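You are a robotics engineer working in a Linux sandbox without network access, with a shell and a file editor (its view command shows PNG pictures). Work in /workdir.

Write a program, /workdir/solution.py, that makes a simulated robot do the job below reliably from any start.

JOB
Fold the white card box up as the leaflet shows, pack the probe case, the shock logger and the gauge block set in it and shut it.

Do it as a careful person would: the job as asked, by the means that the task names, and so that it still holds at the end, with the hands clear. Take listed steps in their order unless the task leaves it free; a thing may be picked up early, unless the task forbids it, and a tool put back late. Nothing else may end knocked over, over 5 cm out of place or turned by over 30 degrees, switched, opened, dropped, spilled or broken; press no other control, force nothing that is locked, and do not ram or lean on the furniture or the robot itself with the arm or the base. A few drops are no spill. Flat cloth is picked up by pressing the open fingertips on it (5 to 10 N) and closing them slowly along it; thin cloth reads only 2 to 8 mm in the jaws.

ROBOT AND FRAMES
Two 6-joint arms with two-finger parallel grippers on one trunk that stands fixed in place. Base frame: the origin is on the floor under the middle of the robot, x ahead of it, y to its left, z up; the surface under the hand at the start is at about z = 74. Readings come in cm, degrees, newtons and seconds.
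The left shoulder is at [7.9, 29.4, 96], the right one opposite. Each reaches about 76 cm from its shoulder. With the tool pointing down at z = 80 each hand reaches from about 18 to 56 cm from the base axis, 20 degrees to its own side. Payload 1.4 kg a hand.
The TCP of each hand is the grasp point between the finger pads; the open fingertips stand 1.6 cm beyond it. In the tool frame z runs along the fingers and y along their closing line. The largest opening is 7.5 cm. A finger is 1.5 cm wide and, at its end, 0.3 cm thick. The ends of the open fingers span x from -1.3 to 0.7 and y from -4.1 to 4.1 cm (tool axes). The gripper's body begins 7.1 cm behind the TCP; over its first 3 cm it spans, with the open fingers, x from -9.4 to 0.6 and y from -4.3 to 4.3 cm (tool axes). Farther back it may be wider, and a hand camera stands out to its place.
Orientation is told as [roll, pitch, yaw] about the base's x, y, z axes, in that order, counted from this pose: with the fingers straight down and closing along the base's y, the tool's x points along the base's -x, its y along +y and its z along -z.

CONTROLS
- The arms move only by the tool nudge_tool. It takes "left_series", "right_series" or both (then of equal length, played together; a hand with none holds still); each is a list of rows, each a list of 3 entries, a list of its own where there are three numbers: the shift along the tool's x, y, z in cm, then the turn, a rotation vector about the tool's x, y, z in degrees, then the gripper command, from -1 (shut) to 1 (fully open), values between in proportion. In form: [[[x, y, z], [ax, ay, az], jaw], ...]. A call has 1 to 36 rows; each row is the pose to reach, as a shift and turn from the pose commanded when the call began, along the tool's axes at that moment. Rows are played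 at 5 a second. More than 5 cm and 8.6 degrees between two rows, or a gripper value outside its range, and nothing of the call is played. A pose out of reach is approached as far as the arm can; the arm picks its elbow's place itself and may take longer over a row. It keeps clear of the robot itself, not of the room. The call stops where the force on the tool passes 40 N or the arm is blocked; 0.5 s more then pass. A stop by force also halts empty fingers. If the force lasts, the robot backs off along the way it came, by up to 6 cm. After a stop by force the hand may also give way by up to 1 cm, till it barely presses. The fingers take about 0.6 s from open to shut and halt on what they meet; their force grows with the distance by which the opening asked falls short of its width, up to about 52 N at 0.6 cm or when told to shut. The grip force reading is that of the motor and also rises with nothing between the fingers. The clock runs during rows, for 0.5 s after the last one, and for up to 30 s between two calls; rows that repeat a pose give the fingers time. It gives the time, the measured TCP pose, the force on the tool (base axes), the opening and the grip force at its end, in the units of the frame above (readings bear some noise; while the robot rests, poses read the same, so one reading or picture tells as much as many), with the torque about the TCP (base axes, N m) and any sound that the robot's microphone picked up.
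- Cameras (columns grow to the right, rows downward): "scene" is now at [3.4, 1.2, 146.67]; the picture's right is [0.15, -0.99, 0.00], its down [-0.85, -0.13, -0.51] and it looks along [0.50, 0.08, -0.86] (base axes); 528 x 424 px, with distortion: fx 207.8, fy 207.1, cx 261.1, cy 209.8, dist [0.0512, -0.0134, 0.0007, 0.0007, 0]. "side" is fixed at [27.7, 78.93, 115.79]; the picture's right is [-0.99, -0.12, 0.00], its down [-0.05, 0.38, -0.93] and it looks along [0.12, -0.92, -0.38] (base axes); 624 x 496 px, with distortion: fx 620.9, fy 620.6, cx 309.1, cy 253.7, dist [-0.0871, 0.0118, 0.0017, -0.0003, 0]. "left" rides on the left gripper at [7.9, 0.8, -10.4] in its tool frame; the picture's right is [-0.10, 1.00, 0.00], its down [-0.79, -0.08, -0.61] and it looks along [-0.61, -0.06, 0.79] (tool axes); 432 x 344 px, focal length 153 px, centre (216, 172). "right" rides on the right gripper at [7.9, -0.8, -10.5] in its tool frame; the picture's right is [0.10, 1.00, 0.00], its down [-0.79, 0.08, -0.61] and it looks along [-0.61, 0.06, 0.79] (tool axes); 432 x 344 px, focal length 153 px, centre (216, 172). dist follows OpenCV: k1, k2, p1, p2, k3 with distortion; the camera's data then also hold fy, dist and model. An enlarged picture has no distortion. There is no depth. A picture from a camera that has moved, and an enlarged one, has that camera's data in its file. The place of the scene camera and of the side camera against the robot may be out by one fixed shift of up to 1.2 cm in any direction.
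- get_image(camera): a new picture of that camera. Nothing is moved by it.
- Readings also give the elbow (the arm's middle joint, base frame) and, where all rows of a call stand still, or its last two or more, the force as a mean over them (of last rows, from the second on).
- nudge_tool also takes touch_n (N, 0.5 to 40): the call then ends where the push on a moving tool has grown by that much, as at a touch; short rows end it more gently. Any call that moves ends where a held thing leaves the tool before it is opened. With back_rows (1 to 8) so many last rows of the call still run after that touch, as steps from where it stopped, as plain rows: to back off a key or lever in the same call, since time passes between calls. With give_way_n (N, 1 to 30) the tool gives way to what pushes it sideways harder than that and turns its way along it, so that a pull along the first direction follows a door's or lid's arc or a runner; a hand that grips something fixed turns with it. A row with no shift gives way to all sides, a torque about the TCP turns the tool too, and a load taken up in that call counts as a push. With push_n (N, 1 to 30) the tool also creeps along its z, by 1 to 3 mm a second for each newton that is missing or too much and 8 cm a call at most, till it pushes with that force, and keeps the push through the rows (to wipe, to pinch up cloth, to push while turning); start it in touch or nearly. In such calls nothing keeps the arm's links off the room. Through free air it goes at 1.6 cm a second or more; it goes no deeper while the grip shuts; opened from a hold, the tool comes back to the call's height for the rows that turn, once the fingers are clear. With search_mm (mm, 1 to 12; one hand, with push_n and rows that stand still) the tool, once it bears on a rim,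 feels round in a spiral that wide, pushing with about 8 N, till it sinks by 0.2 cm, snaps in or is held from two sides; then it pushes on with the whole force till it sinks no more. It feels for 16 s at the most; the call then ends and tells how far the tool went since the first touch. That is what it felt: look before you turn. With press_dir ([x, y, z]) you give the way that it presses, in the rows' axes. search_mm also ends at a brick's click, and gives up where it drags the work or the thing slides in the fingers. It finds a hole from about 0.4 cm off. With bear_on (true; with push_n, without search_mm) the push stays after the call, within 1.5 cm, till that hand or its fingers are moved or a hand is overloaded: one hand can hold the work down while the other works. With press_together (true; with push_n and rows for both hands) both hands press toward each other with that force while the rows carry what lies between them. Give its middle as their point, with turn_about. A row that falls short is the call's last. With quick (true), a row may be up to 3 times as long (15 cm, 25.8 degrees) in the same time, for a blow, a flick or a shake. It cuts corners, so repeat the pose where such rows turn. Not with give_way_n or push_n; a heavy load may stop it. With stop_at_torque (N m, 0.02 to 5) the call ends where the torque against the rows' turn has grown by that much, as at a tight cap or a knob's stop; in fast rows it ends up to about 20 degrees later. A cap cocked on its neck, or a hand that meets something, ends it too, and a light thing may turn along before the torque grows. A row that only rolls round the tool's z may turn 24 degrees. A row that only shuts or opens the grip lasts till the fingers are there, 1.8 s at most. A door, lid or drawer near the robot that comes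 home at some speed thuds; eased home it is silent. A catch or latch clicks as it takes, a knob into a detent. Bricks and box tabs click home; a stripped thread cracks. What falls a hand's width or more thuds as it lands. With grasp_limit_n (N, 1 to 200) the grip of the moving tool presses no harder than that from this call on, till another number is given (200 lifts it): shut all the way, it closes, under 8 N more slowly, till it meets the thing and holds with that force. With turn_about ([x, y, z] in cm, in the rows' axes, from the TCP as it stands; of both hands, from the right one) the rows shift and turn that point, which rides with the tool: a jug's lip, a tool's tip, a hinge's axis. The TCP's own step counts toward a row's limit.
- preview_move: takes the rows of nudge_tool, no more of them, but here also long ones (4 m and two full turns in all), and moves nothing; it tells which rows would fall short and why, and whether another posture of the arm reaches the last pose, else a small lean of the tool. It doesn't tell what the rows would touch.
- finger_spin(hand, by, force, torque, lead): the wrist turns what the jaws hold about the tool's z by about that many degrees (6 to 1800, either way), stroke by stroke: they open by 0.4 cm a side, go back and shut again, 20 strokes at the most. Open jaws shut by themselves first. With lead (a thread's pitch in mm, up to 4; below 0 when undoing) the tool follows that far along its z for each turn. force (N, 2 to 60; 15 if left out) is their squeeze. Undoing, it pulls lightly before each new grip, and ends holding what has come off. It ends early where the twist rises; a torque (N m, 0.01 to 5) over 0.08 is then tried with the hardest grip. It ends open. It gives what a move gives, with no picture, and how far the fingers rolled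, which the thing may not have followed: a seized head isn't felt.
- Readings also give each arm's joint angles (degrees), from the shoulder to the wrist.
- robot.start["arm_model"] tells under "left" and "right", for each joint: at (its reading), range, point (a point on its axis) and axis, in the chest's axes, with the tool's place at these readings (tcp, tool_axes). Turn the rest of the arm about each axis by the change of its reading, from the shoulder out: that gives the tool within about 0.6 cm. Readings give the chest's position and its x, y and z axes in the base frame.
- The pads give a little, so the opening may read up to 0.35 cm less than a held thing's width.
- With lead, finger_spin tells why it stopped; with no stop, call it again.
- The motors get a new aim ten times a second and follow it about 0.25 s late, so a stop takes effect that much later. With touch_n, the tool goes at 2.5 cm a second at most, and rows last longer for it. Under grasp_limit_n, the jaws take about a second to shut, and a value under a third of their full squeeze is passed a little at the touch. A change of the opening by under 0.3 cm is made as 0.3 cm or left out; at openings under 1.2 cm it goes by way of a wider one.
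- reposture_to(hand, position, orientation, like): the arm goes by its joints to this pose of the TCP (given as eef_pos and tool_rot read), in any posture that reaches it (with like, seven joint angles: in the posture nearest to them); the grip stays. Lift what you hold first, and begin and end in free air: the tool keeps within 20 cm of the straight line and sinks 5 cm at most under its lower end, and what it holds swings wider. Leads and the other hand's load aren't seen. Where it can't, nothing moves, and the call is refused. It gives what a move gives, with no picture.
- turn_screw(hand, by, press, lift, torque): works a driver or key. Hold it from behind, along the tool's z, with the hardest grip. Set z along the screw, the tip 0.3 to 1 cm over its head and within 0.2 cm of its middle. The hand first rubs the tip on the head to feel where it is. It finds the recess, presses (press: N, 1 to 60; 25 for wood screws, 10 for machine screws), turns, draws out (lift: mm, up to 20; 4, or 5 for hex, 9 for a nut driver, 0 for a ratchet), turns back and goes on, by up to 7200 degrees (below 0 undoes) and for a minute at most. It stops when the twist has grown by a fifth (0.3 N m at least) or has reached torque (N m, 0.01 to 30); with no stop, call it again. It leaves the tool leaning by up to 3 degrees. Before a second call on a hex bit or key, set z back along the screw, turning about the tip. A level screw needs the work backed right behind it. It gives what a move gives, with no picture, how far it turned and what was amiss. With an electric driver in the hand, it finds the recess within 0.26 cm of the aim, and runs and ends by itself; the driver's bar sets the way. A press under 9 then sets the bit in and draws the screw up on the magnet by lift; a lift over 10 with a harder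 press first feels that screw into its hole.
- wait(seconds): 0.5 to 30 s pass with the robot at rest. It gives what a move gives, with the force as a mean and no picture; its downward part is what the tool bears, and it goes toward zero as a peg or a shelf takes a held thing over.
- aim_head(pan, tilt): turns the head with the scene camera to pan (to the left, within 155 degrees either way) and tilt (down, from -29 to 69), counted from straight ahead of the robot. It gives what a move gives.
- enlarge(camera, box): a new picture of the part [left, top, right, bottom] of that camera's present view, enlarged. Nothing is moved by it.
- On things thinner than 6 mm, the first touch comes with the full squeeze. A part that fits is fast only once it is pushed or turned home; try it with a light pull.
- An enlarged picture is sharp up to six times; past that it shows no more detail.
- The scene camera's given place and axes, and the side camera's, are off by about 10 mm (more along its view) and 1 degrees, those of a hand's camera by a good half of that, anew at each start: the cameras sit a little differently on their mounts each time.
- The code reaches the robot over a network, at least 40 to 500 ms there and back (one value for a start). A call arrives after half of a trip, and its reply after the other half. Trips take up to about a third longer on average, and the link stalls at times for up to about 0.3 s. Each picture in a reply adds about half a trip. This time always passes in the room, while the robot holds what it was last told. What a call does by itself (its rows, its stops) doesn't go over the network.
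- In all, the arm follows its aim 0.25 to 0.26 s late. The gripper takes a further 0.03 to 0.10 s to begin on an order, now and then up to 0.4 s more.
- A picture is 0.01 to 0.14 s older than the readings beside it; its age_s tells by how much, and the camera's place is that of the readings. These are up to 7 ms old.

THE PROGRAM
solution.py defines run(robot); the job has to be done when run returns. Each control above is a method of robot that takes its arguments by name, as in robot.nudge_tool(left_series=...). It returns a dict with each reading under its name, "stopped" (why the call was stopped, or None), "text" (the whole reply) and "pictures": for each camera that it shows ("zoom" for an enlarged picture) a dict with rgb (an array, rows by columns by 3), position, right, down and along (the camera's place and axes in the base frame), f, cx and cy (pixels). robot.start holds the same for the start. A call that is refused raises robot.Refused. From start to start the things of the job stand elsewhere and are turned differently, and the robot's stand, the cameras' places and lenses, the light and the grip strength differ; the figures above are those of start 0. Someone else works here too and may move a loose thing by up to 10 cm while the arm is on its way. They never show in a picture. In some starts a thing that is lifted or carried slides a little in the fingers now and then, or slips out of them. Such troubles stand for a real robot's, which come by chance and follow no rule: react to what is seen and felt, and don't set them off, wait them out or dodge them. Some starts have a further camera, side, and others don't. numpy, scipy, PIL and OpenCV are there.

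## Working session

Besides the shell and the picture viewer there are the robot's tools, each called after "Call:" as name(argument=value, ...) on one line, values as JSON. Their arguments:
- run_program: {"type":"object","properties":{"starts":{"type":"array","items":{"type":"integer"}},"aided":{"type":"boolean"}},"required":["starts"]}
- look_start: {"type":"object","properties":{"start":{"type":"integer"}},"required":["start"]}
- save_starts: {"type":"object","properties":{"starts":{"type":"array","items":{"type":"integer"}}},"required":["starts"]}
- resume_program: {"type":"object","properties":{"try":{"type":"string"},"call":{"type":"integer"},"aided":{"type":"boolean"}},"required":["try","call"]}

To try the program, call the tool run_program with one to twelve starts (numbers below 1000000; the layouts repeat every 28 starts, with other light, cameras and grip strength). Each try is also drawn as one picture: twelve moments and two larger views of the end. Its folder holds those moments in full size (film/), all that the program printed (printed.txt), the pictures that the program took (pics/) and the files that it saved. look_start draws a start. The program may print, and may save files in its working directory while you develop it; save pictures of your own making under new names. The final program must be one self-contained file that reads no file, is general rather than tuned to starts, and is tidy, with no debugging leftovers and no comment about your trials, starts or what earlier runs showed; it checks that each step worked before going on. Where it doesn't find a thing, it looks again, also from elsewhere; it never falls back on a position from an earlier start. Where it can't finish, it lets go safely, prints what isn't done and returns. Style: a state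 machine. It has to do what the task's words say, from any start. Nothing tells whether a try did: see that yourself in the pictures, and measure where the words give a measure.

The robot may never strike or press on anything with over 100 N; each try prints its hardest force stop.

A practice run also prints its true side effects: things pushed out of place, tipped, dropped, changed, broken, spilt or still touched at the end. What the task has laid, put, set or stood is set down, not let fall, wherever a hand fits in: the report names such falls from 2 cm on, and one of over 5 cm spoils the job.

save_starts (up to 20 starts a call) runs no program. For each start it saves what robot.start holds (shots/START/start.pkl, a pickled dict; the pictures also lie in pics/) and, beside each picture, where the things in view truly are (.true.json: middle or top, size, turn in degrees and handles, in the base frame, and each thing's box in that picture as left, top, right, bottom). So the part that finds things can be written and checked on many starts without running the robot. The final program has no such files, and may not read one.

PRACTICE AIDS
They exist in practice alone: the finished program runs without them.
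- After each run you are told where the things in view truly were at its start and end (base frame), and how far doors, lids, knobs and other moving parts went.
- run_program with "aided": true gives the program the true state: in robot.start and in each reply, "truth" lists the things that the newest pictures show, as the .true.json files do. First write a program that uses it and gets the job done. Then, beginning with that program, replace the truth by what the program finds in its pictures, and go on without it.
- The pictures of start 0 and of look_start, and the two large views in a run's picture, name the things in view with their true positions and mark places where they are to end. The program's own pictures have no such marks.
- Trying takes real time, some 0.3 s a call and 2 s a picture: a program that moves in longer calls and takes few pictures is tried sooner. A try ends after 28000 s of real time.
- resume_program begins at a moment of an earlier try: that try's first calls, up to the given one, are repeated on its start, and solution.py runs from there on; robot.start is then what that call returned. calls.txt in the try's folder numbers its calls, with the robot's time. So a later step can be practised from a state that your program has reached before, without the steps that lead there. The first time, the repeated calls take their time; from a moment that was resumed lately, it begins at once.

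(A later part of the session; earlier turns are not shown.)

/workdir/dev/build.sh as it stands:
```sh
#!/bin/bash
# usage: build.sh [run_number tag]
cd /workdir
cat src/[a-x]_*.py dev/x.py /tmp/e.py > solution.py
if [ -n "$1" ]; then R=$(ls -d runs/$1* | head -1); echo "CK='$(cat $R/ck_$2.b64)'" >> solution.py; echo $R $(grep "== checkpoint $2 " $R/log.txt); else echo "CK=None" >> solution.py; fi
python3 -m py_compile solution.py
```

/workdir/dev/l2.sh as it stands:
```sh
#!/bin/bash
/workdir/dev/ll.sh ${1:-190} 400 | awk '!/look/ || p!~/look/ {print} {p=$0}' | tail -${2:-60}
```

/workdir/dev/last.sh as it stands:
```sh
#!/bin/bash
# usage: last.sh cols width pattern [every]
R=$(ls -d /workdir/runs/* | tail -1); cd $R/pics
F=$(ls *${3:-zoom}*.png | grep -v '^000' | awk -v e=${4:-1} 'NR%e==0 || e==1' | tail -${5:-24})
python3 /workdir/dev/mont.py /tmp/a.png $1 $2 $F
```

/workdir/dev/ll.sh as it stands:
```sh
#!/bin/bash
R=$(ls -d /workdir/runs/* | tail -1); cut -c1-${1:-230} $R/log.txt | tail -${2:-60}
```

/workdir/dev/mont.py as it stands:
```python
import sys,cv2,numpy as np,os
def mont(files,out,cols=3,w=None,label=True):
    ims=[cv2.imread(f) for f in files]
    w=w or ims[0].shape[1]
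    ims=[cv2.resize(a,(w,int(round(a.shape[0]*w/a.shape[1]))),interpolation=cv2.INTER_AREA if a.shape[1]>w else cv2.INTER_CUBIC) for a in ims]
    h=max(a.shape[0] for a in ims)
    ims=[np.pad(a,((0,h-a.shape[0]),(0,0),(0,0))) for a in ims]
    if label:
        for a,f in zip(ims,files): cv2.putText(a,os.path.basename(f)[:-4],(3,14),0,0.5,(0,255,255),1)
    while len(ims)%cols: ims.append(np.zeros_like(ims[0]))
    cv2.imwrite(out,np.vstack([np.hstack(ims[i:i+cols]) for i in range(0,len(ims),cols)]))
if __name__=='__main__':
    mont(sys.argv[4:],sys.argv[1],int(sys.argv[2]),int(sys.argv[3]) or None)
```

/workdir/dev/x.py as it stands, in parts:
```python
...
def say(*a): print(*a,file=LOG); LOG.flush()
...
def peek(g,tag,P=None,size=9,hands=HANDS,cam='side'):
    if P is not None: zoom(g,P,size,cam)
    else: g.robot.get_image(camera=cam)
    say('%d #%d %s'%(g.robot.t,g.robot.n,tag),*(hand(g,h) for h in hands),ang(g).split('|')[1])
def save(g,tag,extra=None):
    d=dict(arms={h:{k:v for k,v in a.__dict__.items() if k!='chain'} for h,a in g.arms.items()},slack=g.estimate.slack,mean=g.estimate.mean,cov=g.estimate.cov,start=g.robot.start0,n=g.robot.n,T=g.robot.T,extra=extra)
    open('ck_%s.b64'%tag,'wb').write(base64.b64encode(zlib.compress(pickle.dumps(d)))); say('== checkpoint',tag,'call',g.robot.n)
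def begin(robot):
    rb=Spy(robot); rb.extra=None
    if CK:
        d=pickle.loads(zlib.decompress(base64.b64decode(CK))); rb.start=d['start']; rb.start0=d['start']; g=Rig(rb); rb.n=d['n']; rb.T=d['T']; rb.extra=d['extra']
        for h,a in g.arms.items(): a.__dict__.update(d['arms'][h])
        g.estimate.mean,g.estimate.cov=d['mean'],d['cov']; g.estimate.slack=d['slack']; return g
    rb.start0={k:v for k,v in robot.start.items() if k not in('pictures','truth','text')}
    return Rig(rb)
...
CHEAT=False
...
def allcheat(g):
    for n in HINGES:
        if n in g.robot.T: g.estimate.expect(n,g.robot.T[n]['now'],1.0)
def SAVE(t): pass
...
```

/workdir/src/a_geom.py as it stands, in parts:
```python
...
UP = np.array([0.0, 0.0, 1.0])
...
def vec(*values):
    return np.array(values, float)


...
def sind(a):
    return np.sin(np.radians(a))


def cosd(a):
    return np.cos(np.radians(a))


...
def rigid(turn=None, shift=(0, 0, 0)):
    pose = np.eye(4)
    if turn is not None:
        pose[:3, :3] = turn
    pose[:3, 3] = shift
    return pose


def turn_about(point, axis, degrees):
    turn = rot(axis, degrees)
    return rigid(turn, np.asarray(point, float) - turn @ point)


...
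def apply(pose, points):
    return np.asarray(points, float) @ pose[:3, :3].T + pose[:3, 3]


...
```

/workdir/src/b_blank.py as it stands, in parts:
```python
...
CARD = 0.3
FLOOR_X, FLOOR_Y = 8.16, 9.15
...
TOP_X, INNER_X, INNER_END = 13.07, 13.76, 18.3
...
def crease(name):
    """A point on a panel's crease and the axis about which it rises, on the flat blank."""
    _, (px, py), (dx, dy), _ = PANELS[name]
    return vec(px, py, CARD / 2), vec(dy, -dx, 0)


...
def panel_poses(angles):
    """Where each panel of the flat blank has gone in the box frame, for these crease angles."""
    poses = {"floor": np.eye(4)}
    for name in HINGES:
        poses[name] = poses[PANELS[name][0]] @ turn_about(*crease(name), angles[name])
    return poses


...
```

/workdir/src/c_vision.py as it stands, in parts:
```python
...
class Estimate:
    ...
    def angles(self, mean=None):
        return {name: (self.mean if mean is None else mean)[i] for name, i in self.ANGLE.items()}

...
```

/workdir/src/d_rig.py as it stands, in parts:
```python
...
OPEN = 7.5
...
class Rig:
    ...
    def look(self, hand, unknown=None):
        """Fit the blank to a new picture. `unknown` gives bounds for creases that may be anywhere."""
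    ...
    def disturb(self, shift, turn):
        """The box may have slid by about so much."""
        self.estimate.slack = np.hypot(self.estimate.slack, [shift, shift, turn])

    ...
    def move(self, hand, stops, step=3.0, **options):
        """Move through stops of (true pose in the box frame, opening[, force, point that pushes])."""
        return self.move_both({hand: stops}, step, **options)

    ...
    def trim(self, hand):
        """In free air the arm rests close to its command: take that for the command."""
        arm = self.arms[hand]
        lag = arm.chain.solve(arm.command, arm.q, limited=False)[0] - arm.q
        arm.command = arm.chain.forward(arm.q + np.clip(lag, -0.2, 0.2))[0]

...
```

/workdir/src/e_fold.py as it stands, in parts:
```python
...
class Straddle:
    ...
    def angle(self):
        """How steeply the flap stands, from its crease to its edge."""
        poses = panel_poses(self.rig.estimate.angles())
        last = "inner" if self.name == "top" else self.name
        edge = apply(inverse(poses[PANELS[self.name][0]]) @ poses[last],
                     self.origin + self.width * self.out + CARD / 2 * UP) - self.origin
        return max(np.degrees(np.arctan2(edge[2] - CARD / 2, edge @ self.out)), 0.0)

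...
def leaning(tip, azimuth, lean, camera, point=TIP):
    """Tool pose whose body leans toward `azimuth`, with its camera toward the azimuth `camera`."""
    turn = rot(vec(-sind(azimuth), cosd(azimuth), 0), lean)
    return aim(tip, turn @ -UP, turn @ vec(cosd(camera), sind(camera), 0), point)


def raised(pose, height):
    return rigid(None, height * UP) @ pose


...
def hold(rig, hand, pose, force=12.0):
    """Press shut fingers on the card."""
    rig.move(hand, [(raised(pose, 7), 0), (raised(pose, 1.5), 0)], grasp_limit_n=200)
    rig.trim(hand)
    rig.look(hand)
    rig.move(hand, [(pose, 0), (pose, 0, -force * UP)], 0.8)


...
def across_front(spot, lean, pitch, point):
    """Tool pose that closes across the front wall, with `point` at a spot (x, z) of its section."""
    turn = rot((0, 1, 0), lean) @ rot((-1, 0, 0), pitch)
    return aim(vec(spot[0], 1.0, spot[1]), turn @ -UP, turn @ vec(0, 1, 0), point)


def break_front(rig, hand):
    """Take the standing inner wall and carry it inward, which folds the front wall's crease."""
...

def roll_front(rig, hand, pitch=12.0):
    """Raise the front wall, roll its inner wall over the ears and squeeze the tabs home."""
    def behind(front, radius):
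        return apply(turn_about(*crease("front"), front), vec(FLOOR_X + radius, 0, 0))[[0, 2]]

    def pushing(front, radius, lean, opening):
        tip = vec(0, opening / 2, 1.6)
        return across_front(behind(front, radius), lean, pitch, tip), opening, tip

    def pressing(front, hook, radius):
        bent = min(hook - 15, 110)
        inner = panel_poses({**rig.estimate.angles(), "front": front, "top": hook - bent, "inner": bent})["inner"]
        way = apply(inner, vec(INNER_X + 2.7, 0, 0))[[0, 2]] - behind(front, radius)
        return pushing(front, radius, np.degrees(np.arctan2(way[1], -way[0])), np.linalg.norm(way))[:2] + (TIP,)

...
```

View /tmp/a.png

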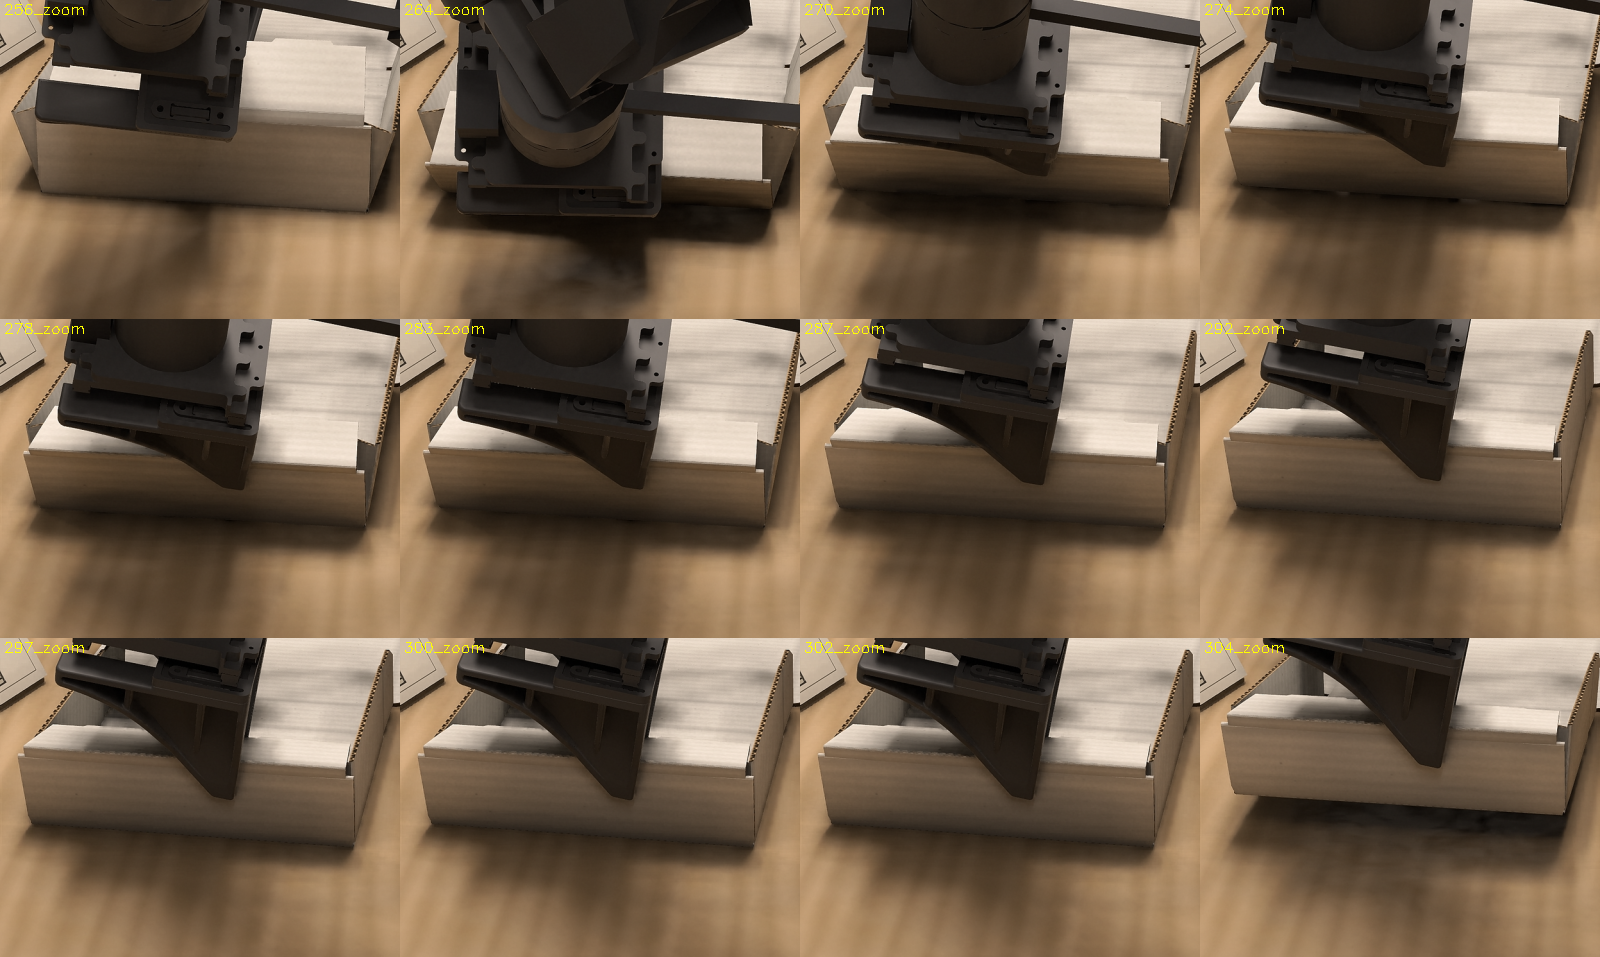

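```bash
cd /workdir
python3 - <<'E'
s=open('src/e_fold.py').read()
i=s.index('def roll_front')
s=s[:i]+'''def pushing_front(front, radius, lean, opening, push=0.0, down=0.0):
    """A stop with the outer fingertip against the front wall's outer face."""
    tip = vec(0, opening / 2, 1.6)
    spot = apply(turn_about(*crease("front"), front), vec(FLOOR_X + radius, 0, 0))[[0, 2]]
    share = down / (push + down + 1e-6)
    return (across_front(spot, lean, 12.0, tip), opening, push * vec(-sind(front), 0, cosd(front)) - down * UP,
            tip * (1, 1 - 2 * share, 1))


def raise_front(rig, hand):
    """Push the front wall upright once, so that it rests half way up."""
    first = rig.angle("front")
    below = pushing_front(first - 10, 4.6, 45, OPEN)[0]
    rig.move(hand, [(rigid(None, shift) @ below, OPEN) for shift in ((6, 0, 9), (4, 0, 3))], grasp_limit_n=200)
    rig.trim(hand)
    rig.look(hand)
    rig.move(hand, [(rigid(None, (2.5, 0, 0)) @ below, OPEN), (below, OPEN)], 0.8)
    rig.move(hand, [pushing_front(front, radius, 50, OPEN, push) for front, radius, push in
                    ((40, 4.2, 3), (55, 4.0, 4), (70, 3.8, 4.5), (80, 3.7, 4.5), (90, 3.7, 4.5), (90, 3.7, 4.5))], 0.6)
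    DBG(None, 'raised')
    rig.move(hand, [pushing_front(front, 4.0, 50, OPEN) for front in (70, 50, 35)]
             + [(rigid(None, (4, 0, 2)) @ pushing_front(35, 4.0, 50, OPEN)[0], OPEN)], 0.8)
    rig.trim(hand)
    rig.disturb(0.3, 1)
    rig.look(hand, {"front": (15, 75)})


def roll_front(rig, hand):
    """Hold the front wall up with one fingertip while the other rolls the inner wall over the ears."""
    first, jaw = rig.angle("front"), 3.7
    start = pushing_front(first, 3.8, 62, jaw)[0]
    rig.move(hand, [(rigid(None, (4.5, 0, 0.5)) @ start, jaw)], grasp_limit_n=200)
    rig.trim(hand)
    rig.look(hand)
    rig.move(hand, [pushing_front(first, 3.8, 62, jaw, 1.5), pushing_front(70, 3.6, 62, jaw, 3)], 0.6)
    DBG(None, 'F70')
    rig.move(hand, [pushing_front(90, 3.4, 62, jaw, 4)] * 2, 0.6)
    DBG(None, 'F90')
    for lean, down in ((48, 1), (34, 3), (20, 4), (8, 5), (0, 5)):
        stop = pushing_front(90, 3.4, lean, jaw, 3.5, down)
        rig.move(hand, [stop], 0.6)
        DBG(None, 'lean%d' % lean)
    SAVE('rolled')
    for opening in (2.8, 2.0, 1.4, 0.8):
        stop = pushing_front(90, 3.0, 0, opening, 2, 4)
        rig.move(hand, [stop] * 2, 0.3)
        DBG(None, 'jaw%.1f' % opening)
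    rig.move(hand, [(stop[0], 0)] * 3)
    DBG(None, 'shut')
    SAVE('shut')
    rig.move(hand, [(stop[0], 4)] * 3 + [(raised(stop[0], 7), 4)], 1.5)
    DBG(None, 'free')
'''
open('src/e_fold.py','w').write(s)
E
cat > /tmp/e.py <<'E'
def run(robot):
    global DBG,CHEAT,SAVE
    g=begin(robot); rb=g.robot; CHEAT=True; allcheat(g); SAVE=lambda t,x=None: save(g,t,x)
    DBG=lambda s,t: say('      ',t) if s=='work' else peek(g,t,vec(8,0,3),11,['left'])
    hold(g,'right',leaning(vec(-5,0,CARD),180,48,120),18)
    break_front(g,'left')
    save(g,'broken')
    raise_front(g,'left')
    save(g,'raised')
    roll_front(g,'left')
    save(g,'front')
E
dev/build.sh 039 hook
```

```text
runs/039_start0 == checkpoint hook call 190
```

Call:
resume_program(try="039_start0", call=190, aided=true)

```text
start 0: the program ran to its end; ended at 454 s after 49 calls; force stops 0; side effects: cal box is still touched; picture: runs/046_start0/film.png
truly, at the start (base frame, cm): white card box middle [39.1, -13.5, 74.1], turned 180.0 degrees; probe case middle [40.9, 23.1, 75.4], turned -91.0 degrees; white card box inside top [39.1, -13.7, 74.3], turned 180.0 degrees; shock logger middle [33.2, 22.9, 75.4], turned -84.0 degrees; gauge block set middle [48.6, 23.4, 75.3], turned -86.0 degrees; white card box right front ear middle [27.6, -2.6, 74.1], turned to -0.0 degrees (shut 90.0, open 0.0); white card box right side middle [27.5, -13.4, 74.1], turned to 0.0 degrees (shut 90.0, open 0.0); white card box front wall middle [39.2, -2.9, 74.1], turned to -0.0 degrees (shut 90.0, open 0.0); white card box wall top middle [39.2, -0.1, 74.1], turned to -0.0 degrees (shut 90.0, open 0.0); goods tray middle [40.9, 23.1, 74.5], turned -88.0 degrees; white card box inner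 wall middle [39.2, 2.7, 74.1], turned to 0.0 degrees (shut 90.0, open 0.0); white card box right back ear middle [27.4, -24.0, 74.1], turned to 0.0 degrees (shut 90.0, open 0.0); white card box back wall middle [39.0, -24.1, 74.1], turned to -0.0 degrees (shut 90.0, open 0.0); white card box left front ear middle [50.8, -2.8, 74.1], turned to -0.0 degrees (shut 90.0, open 0.0); white card box left side middle [50.7, -13.6, 74.1], turned to 0.0 degrees (shut 90.0, open 0.0); white card box right lid wing middle [28.3, -34.4, 74.1], turned to 0.0 degrees (shut 90.0, open 0.0)
truly, at the end (base frame, cm): white card box middle [41.2, -15.4, 74.1], turned 178.0 degrees; probe case middle [40.9, 23.1, 75.4], turned -91.0 degrees; white card box inside top [41.2, -15.5, 74.3], turned 178.0 degrees; shock logger middle [33.2, 22.9, 75.4], turned -84.0 degrees; gauge block set middle [48.6, 23.4, 75.3], turned -86.0 degrees; white card box back wall middle [40.8, -26.0, 74.1], turned to 0.1 degrees (shut 90.0, open 0.0); white card box inner wall middle [41.5, -5.9, 80.1], turned to 83.9 degrees (shut 90.0, open 0.0); white card box wall top middle [41.6, -4.1, 78.4], turned to 6.4 degrees (shut 90.0, open 0.0); white card box front wall middle [41.5, -5.8, 76.1], turned to 53.8 degrees (shut 90.0, open 0.0); white card box left back ear middle [50.4, -26.3, 76.5], turned to -0.1 degrees (shut 90.0, open 0.0); white card box right front ear middle [34.7, -6.8, 77.1], turned to 79.6 degrees (shut 90.0, open 0.0); white card box left side middle [50.8, -15.7, 76.6], turned to 78.9 degrees (shut 90.0, open 0.0); white card box right back ear middle [31.1, -25.6, 76.5], turned to -0.7 degrees (shut 90.0, open 0.0); white card box left front ear middle [48.3, -7.3, 77.1], turned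 to 79.6 degrees (shut 90.0, open 0.0); white card box right side middle [31.6, -15.0, 76.6], turned to 79.0 degrees (shut 90.0, open 0.0); white card box lid middle [40.4, -36.1, 74.2], turned to -0.1 degrees (shut 90.0, open 0.0)
truly, parts that move: white card box right front ear turns from 90 (shut) to 0 (open) degrees: -0 at the start, -0 to 110.6 on the way, 79.6 at the end; white card box right side turns from 90 (shut) to 0 (open) degrees: 0 at the start, 0 to 79 on the way, 79 at the end; white card box front wall turns from 90 (shut) to 0 (open) degrees: -0 at the start, -0 to 94.6 on the way, 53.8 at the end; white card box wall top turns from 90 (shut) to 0 (open) degrees: -0 at the start, -0 to 9.8 on the way, 6.4 at the end; white card box inner wall turns from 90 (shut) to 0 (open) degrees: 0 at the start, 0 to 89.5 on the way, 83.9 at the end; white card box right back ear turns from 90 (shut) to 0 (open) degrees: 0 at the start, -0.7 to 0 on the way, -0.7 at the end; white card box back wall turns from 90 (shut) to 0 (open) degrees: -0 at the start, -0 to 1.5 on the way, 0.1 at the end; white card box left front ear turns from 90 (shut) to 0 (open) degrees: -0 at the start, -0 to 114.8 on the way, 79.6 at the end
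```

```bash
cd /workdir && dev/l2.sh 200 60; dev/last.sh 4 400 zoom 1 16
```

```text
380 #192 look r m0.59/71 box 41.2 -15.4 y88 t0 (+0.8 -0.2 +0)| T=6? I=83? s+=76 fe+=77 s-=72 fe-=71
393 #199 gripped p40 l tips [13.9  0.4  2.5] [13.6  0.4  2.5] w0.2 g26 F[0 1 1]  T=6 I=83 s+=76 fe+=77 s-=72 fe-=71
397 #201 carried l tips [10.5  0.5  7.3] [10.3  0.5  7.1] w0.2 g26 F[ 6  2 -2]  F=50(0) T=6 I=63(83) s+=76 fe+=77 s-=72 fe-=73
403 #204 look l m0.65/59 box 41.2 -15.4 y88 t0 (+0.9 +0.2 +0)| F=24 T=6 I=84 s+=76 fe+=77 s-=72 fe-=71
== checkpoint broken call 204
407 #206 look l m0.62/114 box 41.2 -15.4 y88 t0 (+0.6 +0.0 +0)| F=24 T=6 I=84 s+=76 fe+=77 s-=72 fe-=71
415 #209 raised l tips [8.8 0.4 3.8] [3.9 0.4 9.4] w7.5 g0 F[5 1 1]  F=80(24) T=5 I=77(84) s+=74 fe+=86(77) s-=71 fe-=92(71)
419 #211 look l m0.77/133 box 41.2 -15.4 y88 t0 (+0.7 +0.4 +1)| F=40 T=5 I=77(83) s+=74 fe+=77 s-=71 fe-=71
== checkpoint raised call 211
420 #213 look l m0.68/42 box 41.2 -15.4 y88 t0 (+0.7 +0.4 +1)| F=40 T=5 I=77 s+=74 fe+=77 s-=71 fe-=71
424 #215 F70 l tips [9.9 0.4 3.7] [8.2 0.4 7. ] w3.8 g0 F[ 3  0 -2]  F=66(40) T=6 I=82(77) s+=73 fe+=81(77) s-=71 fe-=80(71)
427 #217 F90 l tips [8.8 0.4 3.9] [7.  0.4 7.2] w3.8 g1 F[5 0 2]  F=82(40) T=5 I=75 s+=73 fe+=89(77) s-=71 fe-=94(71)
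429 #219 lean48 l tips [8.4 0.7 3.7] [6.  0.7 6.5] w3.7 g0 F[3 1 1]  F=88(40) T=5 I=74 s+=74 fe+=97(77) s-=72 fe-=102(71)
432 #221 lean34 l tips [8.  0.7 4.1] [5.1 0.7 6.3] w3.7 g0 F[4 1 3]  F=94(40) T=5 I=73(77) s+=75 fe+=106(77) s-=74 fe-=111(71)
435 #223 lean20 l tips [8.  0.6 4.7] [4.7 0.6 6.1] w3.6 g0 F[7 5 6]  F=94(40) T=7 I=73(77) s+=76 fe+=108(77) s-=74(71) fe-=113(71)
437 #225 lean8 l tips [8.2 0.7 5.4] [4.6 0.7 6. ] w3.6 g0 F[8 5 9]  F=95(40) T=8 I=73(77) s+=76 fe+=109(77) s-=75(71) fe-=114(71)
439 #227 lean0 l tips [8.2 0.7 5.8] [4.6 0.7 5.9] w3.6 g0 F[6 2 9]  F=95(40) T=9(5) I=74 s+=77(74) fe+=110(77) s-=76(71) fe-=114(71)
== checkpoint rolled call 227
442 #229 jaw2.8 l tips [7.7 0.6 5.7] [4.9 0.6 5.8] w2.8 g3 F[ 2  1 10]  F=94(40) T=9(5) I=77 s+=78(74) fe+=110(77) s-=77(71) fe-=115(71)
444 #231 jaw2.0 l tips [7.7 0.4 5.7] [5.6 0.4 5.8] w2.0 g4 F[ 1  1 11]  F=94(40) T=9(5) I=78 s+=78(74) fe+=110(77) s-=78(71) fe-=115(71)
446 #233 jaw1.4 l tips [7.7 0.3 5.7] [6.1 0.3 5.8] w1.6 g5 F[ 1  1 11]  F=94(40) T=10(5) I=78 s+=78(74) fe+=111(77) s-=78(71) fe-=114(71)
447 #235 jaw0.8 l tips [7.7 0.3 5.8] [6.8 0.3 5.8] w0.9 g1 F[ 2  0 11]  F=94(40) T=10(5) I=78 s+=78(74) fe+=110(77) s-=78(71) fe-=112(71)
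449 #237 shut l tips [8.1 0.1 5.9] [8.1 0.1 5.9] w0.0 g40 F[4 4 6]  F=89(40) T=9(5) I=84(77) s+=78(74) fe+=90(77) s-=78(71) fe-=90(71)
== checkpoint shut call 237
453 #239 free l tips [10.4  0.5  9.9] [6.4 0.5 9.9] w4.0 g0 F[ 3  4 -1]  F=54(40) T=6 I=84(77) s+=79(74) fe+=80 s-=79(71) fe-=80(71)
== checkpoint front call 239
```

View /tmp/a.png

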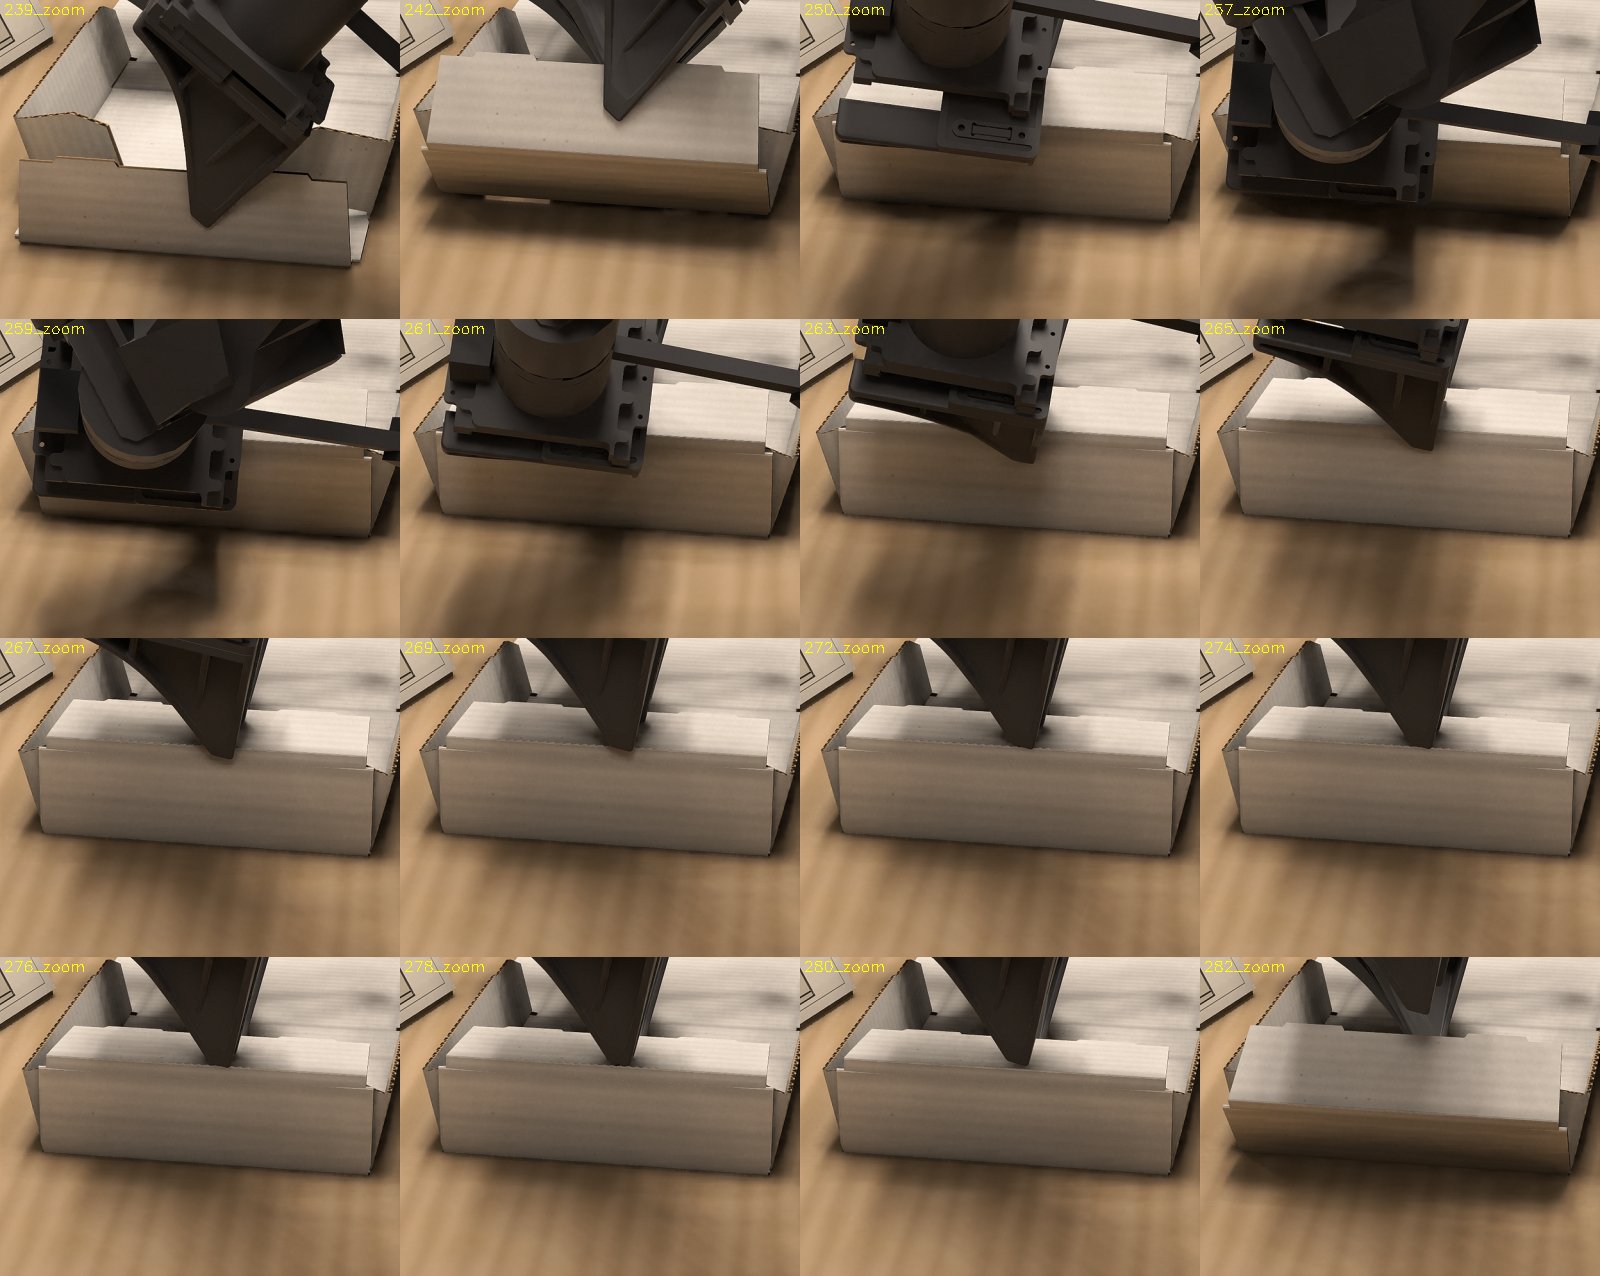

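```bash
cd /workdir
python3 - <<'E'
s=open('src/e_fold.py').read()
a=s.index("    rig.move(hand, [pushing_front(90, 3.4, 62, jaw, 4)] * 2, 0.6)")
b=s.index("    rig.move(hand, [(stop[0], 0)] * 3)")
s=s[:a]+'''    rig.move(hand, [pushing_front(82, 3.4, 55, jaw, 3)] * 2, 0.6)
    DBG(None, 'F82')
    for lean, push, down in ((42, 2.5, 1), (30, 2, 3), (18, 1.5, 4), (8, 1, 5), (0, 1, 6)):
        stop = pushing_front(82, 3.4, lean, jaw, push, down)
        rig.move(hand, [stop], 0.6)
        DBG(None, 'lean%d' % lean)
    SAVE('rolled')
    for opening in (2.8, 2.0, 1.4, 0.8):
        stop = pushing_front(85, 3.0, 0, opening, 1, 5)
        rig.move(hand, [stop] * 2, 0.3)
        DBG(None, 'jaw%.1f' % opening)
'''+s[b:]
open('src/e_fold.py','w').write(s)
E
cat > /tmp/e.py <<'E'
def run(robot):
    global DBG,CHEAT,SAVE
    g=begin(robot); rb=g.robot; CHEAT=True; allcheat(g); SAVE=lambda t,x=None: save(g,t,x)
    DBG=lambda s,t: say('      ',t) if s=='work' else peek(g,t,vec(8,0,3),11,['left'])
    roll_front(g,'left')
    save(g,'front')
E
dev/build.sh 046 front
```

```text
runs/046_start0 == checkpoint front call 239
```

Call:
resume_program(try="046_start0", call=239, aided=true)

```text
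start 0: the program ran to its end; ended at 488 s after 29 calls; force stops 0; side effects: cal box is still touched; picture: runs/047_start0/film.png
truly, at the start (base frame, cm): white card box middle [39.1, -13.5, 74.1], turned 180.0 degrees; probe case middle [40.9, 23.1, 75.4], turned -91.0 degrees; white card box inside top [39.1, -13.7, 74.3], turned 180.0 degrees; shock logger middle [33.2, 22.9, 75.4], turned -84.0 degrees; gauge block set middle [48.6, 23.4, 75.3], turned -86.0 degrees; white card box right front ear middle [27.6, -2.6, 74.1], turned to -0.0 degrees (shut 90.0, open 0.0); white card box right side middle [27.5, -13.4, 74.1], turned to 0.0 degrees (shut 90.0, open 0.0); white card box front wall middle [39.2, -2.9, 74.1], turned to -0.0 degrees (shut 90.0, open 0.0); white card box wall top middle [39.2, -0.1, 74.1], turned to -0.0 degrees (shut 90.0, open 0.0); goods tray middle [40.9, 23.1, 74.5], turned -88.0 degrees; white card box inner wall middle [39.2, 2.7, 74.1], turned to 0.0 degrees (shut 90.0, open 0.0); white card box right back ear middle [27.4, -24.0, 74.1], turned to 0.0 degrees (shut 90.0, open 0.0); white card box back wall middle [39.0, -24.1, 74.1], turned to -0.0 degrees (shut 90.0, open 0.0); white card box left front ear middle [50.8, -2.8, 74.1], turned to -0.0 degrees (shut 90.0, open 0.0); white card box left side middle [50.7, -13.6, 74.1], turned to 0.0 degrees (shut 90.0, open 0.0); white card box right lid wing middle [28.3, -34.4, 74.1], turned to 0.0 degrees (shut 90.0, open 0.0)
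truly, at the end (base frame, cm): white card box middle [41.2, -15.4, 74.1], turned 178.0 degrees; probe case middle [40.9, 23.1, 75.4], turned -91.0 degrees; white card box inside top [41.2, -15.5, 74.3], turned 178.0 degrees; shock logger middle [33.2, 22.9, 75.4], turned -84.0 degrees; gauge block set middle [48.6, 23.4, 75.3], turned -86.0 degrees; white card box back wall middle [40.8, -26.0, 74.2], turned to 0.2 degrees (shut 90.0, open 0.0); white card box inner wall middle [41.5, -6.0, 80.1], turned to 83.9 degrees (shut 90.0, open 0.0); white card box wall top middle [41.6, -4.2, 78.4], turned to 6.4 degrees (shut 90.0, open 0.0); white card box front wall middle [41.5, -5.8, 76.1], turned to 53.8 degrees (shut 90.0, open 0.0); white card box left back ear middle [50.4, -26.3, 76.5], turned to -0.1 degrees (shut 90.0, open 0.0); white card box right front ear middle [34.7, -6.8, 77.1], turned to 79.6 degrees (shut 90.0, open 0.0); white card box left side middle [50.8, -15.7, 76.6], turned to 78.9 degrees (shut 90.0, open 0.0); white card box right back ear middle [31.1, -25.6, 76.5], turned to -0.7 degrees (shut 90.0, open 0.0); white card box left front ear middle [48.3, -7.3, 77.1], turned to 79.6 degrees (shut 90.0, open 0.0); white card box right side middle [31.6, -15.0, 76.6], turned to 79.0 degrees (shut 90.0, open 0.0); white card box lid middle [40.4, -36.1, 74.2], turned to -0.2 degrees (shut 90.0, open 0.0)
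truly, parts that move: white card box right front ear turns from 90 (shut) to 0 (open) degrees: -0 at the start, -0 to 110.6 on the way, 79.6 at the end; white card box right side turns from 90 (shut) to 0 (open) degrees: 0 at the start, 0 to 80.4 on the way, 79 at the end; white card box front wall turns from 90 (shut) to 0 (open) degrees: -0 at the start, -0 to 94.6 on the way, 53.8 at the end; white card box wall top turns from 90 (shut) to 0 (open) degrees: -0 at the start, -0 to 9.8 on the way, 6.4 at the end; white card box inner wall turns from 90 (shut) to 0 (open) degrees: 0 at the start, 0 to 94.6 on the way, 83.9 at the end; white card box right back ear turns from 90 (shut) to 0 (open) degrees: 0 at the start, -0.7 to 0 on the way, -0.7 at the end; white card box back wall turns from 90 (shut) to 0 (open) degrees: -0 at the start, -0 to 1.5 on the way, 0.2 at the end; white card box left front ear turns from 90 (shut) to 0 (open) degrees: -0 at the start, -0 to 114.8 on the way, 79.6 at the end
```

```bash
cd /workdir && dev/l2.sh 200 60; dev/last.sh 4 330 zoom 1 12
```

```text
456 #241 look l m0.73/37 box 41.2 -15.4 y88 t0 (+0.7 +0.3 +1)| F=54 T=6 I=84 s+=79 fe+=80 s-=79 fe-=80
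459 #244 F70 l tips [9.6 0.5 4. ] [7.9 0.5 7.3] w3.7 g0 F[2 1 2]  F=73(54) T=6 I=84 s+=77 fe+=85(80) s-=76 fe-=84(80)
462 #246 F82 l tips [9.  0.6 3.6] [6.9 0.6 6.7] w3.7 g1 F[ 2  0 -1]  F=79(54) T=6 I=83 s+=76 fe+=86(80) s-=76 fe-=86(80)
464 #248 lean42 l tips [8.8 0.7 3.8] [6.1 0.7 6.3] w3.7 g0 F[1 0 1]  F=83(54) T=6 I=83 s+=76 fe+=90(80) s-=76 fe-=91(80)
467 #250 lean30 l tips [8.6 0.7 4.1] [5.4 0.6 6.1] w3.7 g0 F[3 2 4]  F=88(54) T=6 I=82 s+=77 fe+=97(80) s-=77 fe-=99(80)
470 #252 lean18 l tips [8.4 0.7 4.4] [5.  0.7 5.7] w3.7 g0 F[2 2 6]  F=93(54) T=6 I=83 s+=78 fe+=104(80) s-=78 fe-=106(80)
472 #254 lean8 l tips [8.6 0.7 5. ] [5.  0.7 5.6] w3.7 g0 F[6 4 9]  F=93(54) T=7 I=83 s+=79 fe+=105(80) s-=79 fe-=106(80)
474 #256 lean0 l tips [8.7 0.7 5.4] [5.  0.7 5.5] w3.7 g0 F[ 4  2 10]  F=93(54) T=8 I=84 s+=79 fe+=105(80) s-=79 fe-=106(80)
== checkpoint rolled call 256
476 #258 jaw2.8 l tips [8.1 0.7 5.4] [5.2 0.6 5.5] w2.9 g5 F[ 1  0 10]  F=93(54) T=8 I=85 s+=80 fe+=105(80) s-=80 fe-=106(80)
478 #260 jaw2.0 l tips [8.2 0.6 5.5] [6.  0.6 5.6] w2.1 g6 F[ 1  0 12]  F=93(54) T=8 I=86 s+=80 fe+=105(80) s-=80 fe-=106(80)
480 #262 jaw1.4 l tips [8.1 0.6 5.5] [6.6 0.6 5.6] w1.6 g7 F[ 1  0 13]  F=92(54) T=8 I=87 s+=80 fe+=104(80) s-=80 fe-=104(80)
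481 #264 jaw0.8 l tips [8.1 0.4 5.7] [7.4 0.4 5.7] w0.8 g3 F[ 0  0 13]  F=91(54) T=9 I=89(84) s+=80 fe+=94(80) s-=80 fe-=94(80)
483 #266 shut l tips [8.  0.2 5.8] [8.  0.2 5.8] w0.0 g40 F[0 0 7]  F=79(54) T=7 I=95(84) s+=80 fe+=87(80) s-=80 fe-=87(80)
== checkpoint shut call 266
486 #268 free l tips [10.6  0.6  9.9] [6.6 0.6 9.9] w4.0 g0 F[ 4  4 -1]  F=54 T=6 I=84 s+=79 fe+=80 s-=79 fe-=80
== checkpoint front call 268
```

View /tmp/a.png

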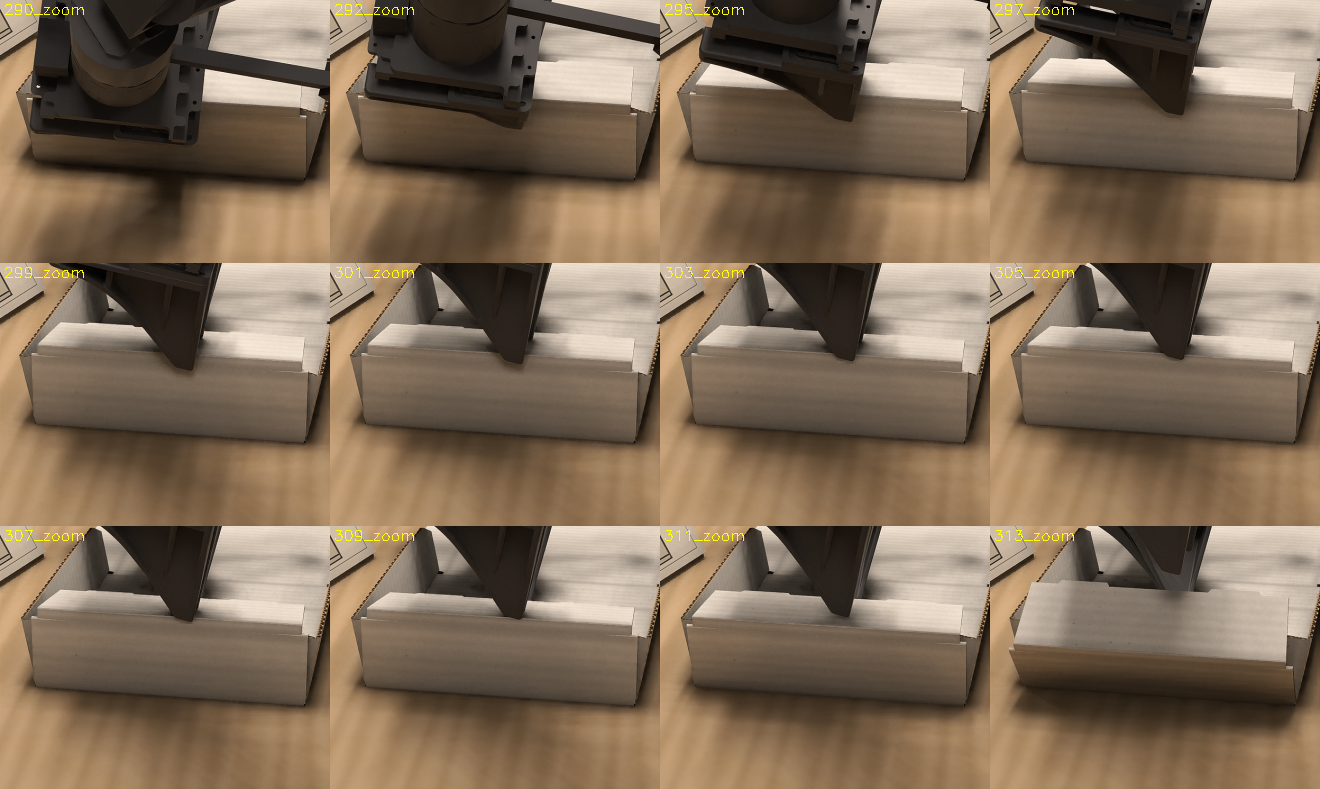

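```bash
cd /workdir && ls runs/039_start0; grep -h -A2 -E "crushed| 135 " runs/03[5-9]*/log.txt runs/04[0-2]*/log.txt | cut -c1-210 | head -50; grep -h -A2 -E "#[0-9]+ front ear" runs/03[2-9]*/log.txt | cut -c1-220 | head -40
```

```text
calls.txt
ck_ears.b64
ck_hook.b64
film
film.png
log.txt
pics
printed.txt
solution.py
196 #103 135 r tips [-0.9  7.7  2.8] [-1.   4.9  0.5] w3.6 g0 F[ 1  0 14]  s+=124(69) s-=72
198 #105 F10 r tips [-1.   8.2  2.6] [-1.1  5.7  0.6] w3.2 g0 F[ 2  1 11]  s+=122(69) s-=72
201 #107 F16 r tips [-1.1  8.   2.3] [-1.1  5.7  0.5] w2.9 g0 F[ 1 -1 17]  s+=125(69) s-=72
--
218 #117 135 r tips [-1.5 -4.6 -0.1] [-1.5 -7.3  2.1] w3.5 g0 F[ 0  4 19]  s+=72 s-=123(73)
220 #119 F10 r tips [-1.6 -4.6 -0.1] [-1.6 -7.1  1.9] w3.2 g0 F[ 0  4 16]  s+=72 s-=127(73)
223 #121 F16 r tips [-1.6 -4.5 -0.2] [-1.6 -6.9  1.5] w2.9 g0 F[-1  4 21]  s+=72 s-=131(73)
--
196 #103 135 r tips [-1.   7.7  2.8] [-1.   4.9  0.5] w3.6 g0 F[ 0  4 14]  s+=125(69) s-=72
199 #105 F14 r tips [-1.   7.9  1.7] [-1.1  5.4  0.5] w2.8 g2 F[ 2  0 12]  s+=135(69) s-=72
201 #107 F14 r tips [-1.2  8.4  1.3] [-1.2  5.8  0.4] w2.8 g3 F[ 1  0 13]  s+=134(69) s-=72
--
222 #119 135 r tips [-1.6 -4.5 -0.1] [-1.6 -7.3  2.1] w3.6 g0 F[ 0  3 19]  s+=79 s-=123(73)
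225 #121 F14 r tips [-1.5 -4.8 -0.1] [-1.5 -7.3  1.1] w2.8 g2 F[ 0  0 12]  s+=79 s-=133(73)
227 #123 F14 r tips [-1.5 -5.  -0.1] [-1.5 -7.7  0.7] w2.8 g3 F[-2  3 13]  s+=79 s-=134(73)
--
428 #216 135 l tips [15.2  2.   2.3] [12.1  2.   0.1] w3.9 g0 F[-7 -3 23]  T=57(65) I=44(-6) s+=78 fe+=1(94) s-=72(79) fe-=-1(92)
432 #218 crushed l tips [14.1  2.4 -0.1] [13.3  2.4 -0.4] w0.9 g0 F[-2 -4 29]  T=62(65) I=47(-6) s+=78 fe+=1(94) s-=72(79) fe-=-1(92)
   >> left hand out of reach, approached as far as the arm can: row 9 (row 9: joint 4 at its end (1 is at the shoulder); short by 0.5 cm and 3.0 degrees)
437 #221 look l m0.79/142 box 37.7 -11.7 y90 t0 (+1.0 +0.4 +0)| T=35(66) I=28(-6) s+=78 fe+=1(94) s-=72(79) fe-=-1(92)
--
365 #185 135 r tips [11.3  1.   2.3] [10.1  1.1  0. ] w2.6 g0 F[ 3  0 14]  T=11(54) I=130(7) s+=76 fe+=77(0) s-=73(79) fe-=73(58)
371 #187 crushed r tips [11.6  1.1  1.3] [10.4  1.2  0.9] w1.2 g23 F[-4  3 18]  T=2(54) I=144(7) s+=76(79) fe+=77(0) s-=72(79) fe-=75(58)
377 #190 look r m0.57/92 box 41.2 -15.4 y88 t0 (+0.9 -0.2 +0)| T=6(72) I=83(9) s+=76(79) fe+=77(0) s-=72(79) fe-=71(58)
== checkpoint hook call 190
252 #136 front ear+ l tips [5.3 6.8 2.3] [5.3 6.8 2.3] w0.0 g38 F[1 0 1]  s+=77 fe+=142(0) s-=79
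256 #138 look l m0.82/227 box 40.9 -14.4 y90 t0 (+0.1 +0.5 +0)| s+=76(79) fe+=77(0) s-=79
259 #140 look l m0.74/65 box 40.9 -14.4 y90 t0 (+0.1 +0.5 +0)| s+=76(79) fe+=77(0) s-=79
265 #142 front ear- l tips [ 5.5 -6.6  2.1] [ 5.5 -6.6  2.1] w0.0 g38 F[2 2 2]  s+=76(79) fe+=77(0) s-=74(79) fe-=135(0)
268 #144 look l m0.81/119 box 40.9 -14.4 y90 t0 (+0.2 +0.5 +1)| s+=76(79) fe+=77(0) s-=73(79) fe-=71(57)
== checkpoint ears call 146
```

```bash
cd /workdir
python3 - <<'E'
s=open('src/e_fold.py').read()
a=s.index("    rig.move(hand, [pushing_front(82, 3.4, 55, jaw, 3)] * 2, 0.6)")
b=s.index("    rig.move(hand, [(stop[0], 0)] * 3)")
s=s[:a]+'''    def pressing(front, top, inner, lean, force, opening=jaw):
        panel = panel_poses({**rig.estimate.angles(), "front": front, "top": top, "inner": inner})["inner"]
        tip = vec(0, -opening / 2, 1.6)
        spot = apply(panel, vec(INNER_X + 2.7, 0, 0))[[0, 2]]
        return across_front(spot, lean, 12.0, tip), opening, force * panel[:3, 2] - vec(1.5, 0, 0), tip

    rig.move(hand, [pushing_front(80, 3.4, 55, jaw, 3)] * 2, 0.6)
    DBG(None, 'F80')
    for a in ((78, 6, 90, 45, 2), (78, 6, 100, 36, 4), (78, 8, 110, 28, 7), (78, 10, 120, 20, 10), (80, 20, 125, 12, 10),
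              (82, 35, 125, 6, 10, 3.0), (85, 55, 115, 0, 8, 2.0)):
        stop = pressing(*a)
        rig.move(hand, [stop] * 2, 0.5)
        DBG(None, 'h%d' % (a[1] + a[2]))
    SAVE('rolled')
'''+s[b:]
open('src/e_fold.py','w').write(s)
E
dev/build.sh 046 front
```

```text
runs/046_start0 == checkpoint front call 239
```

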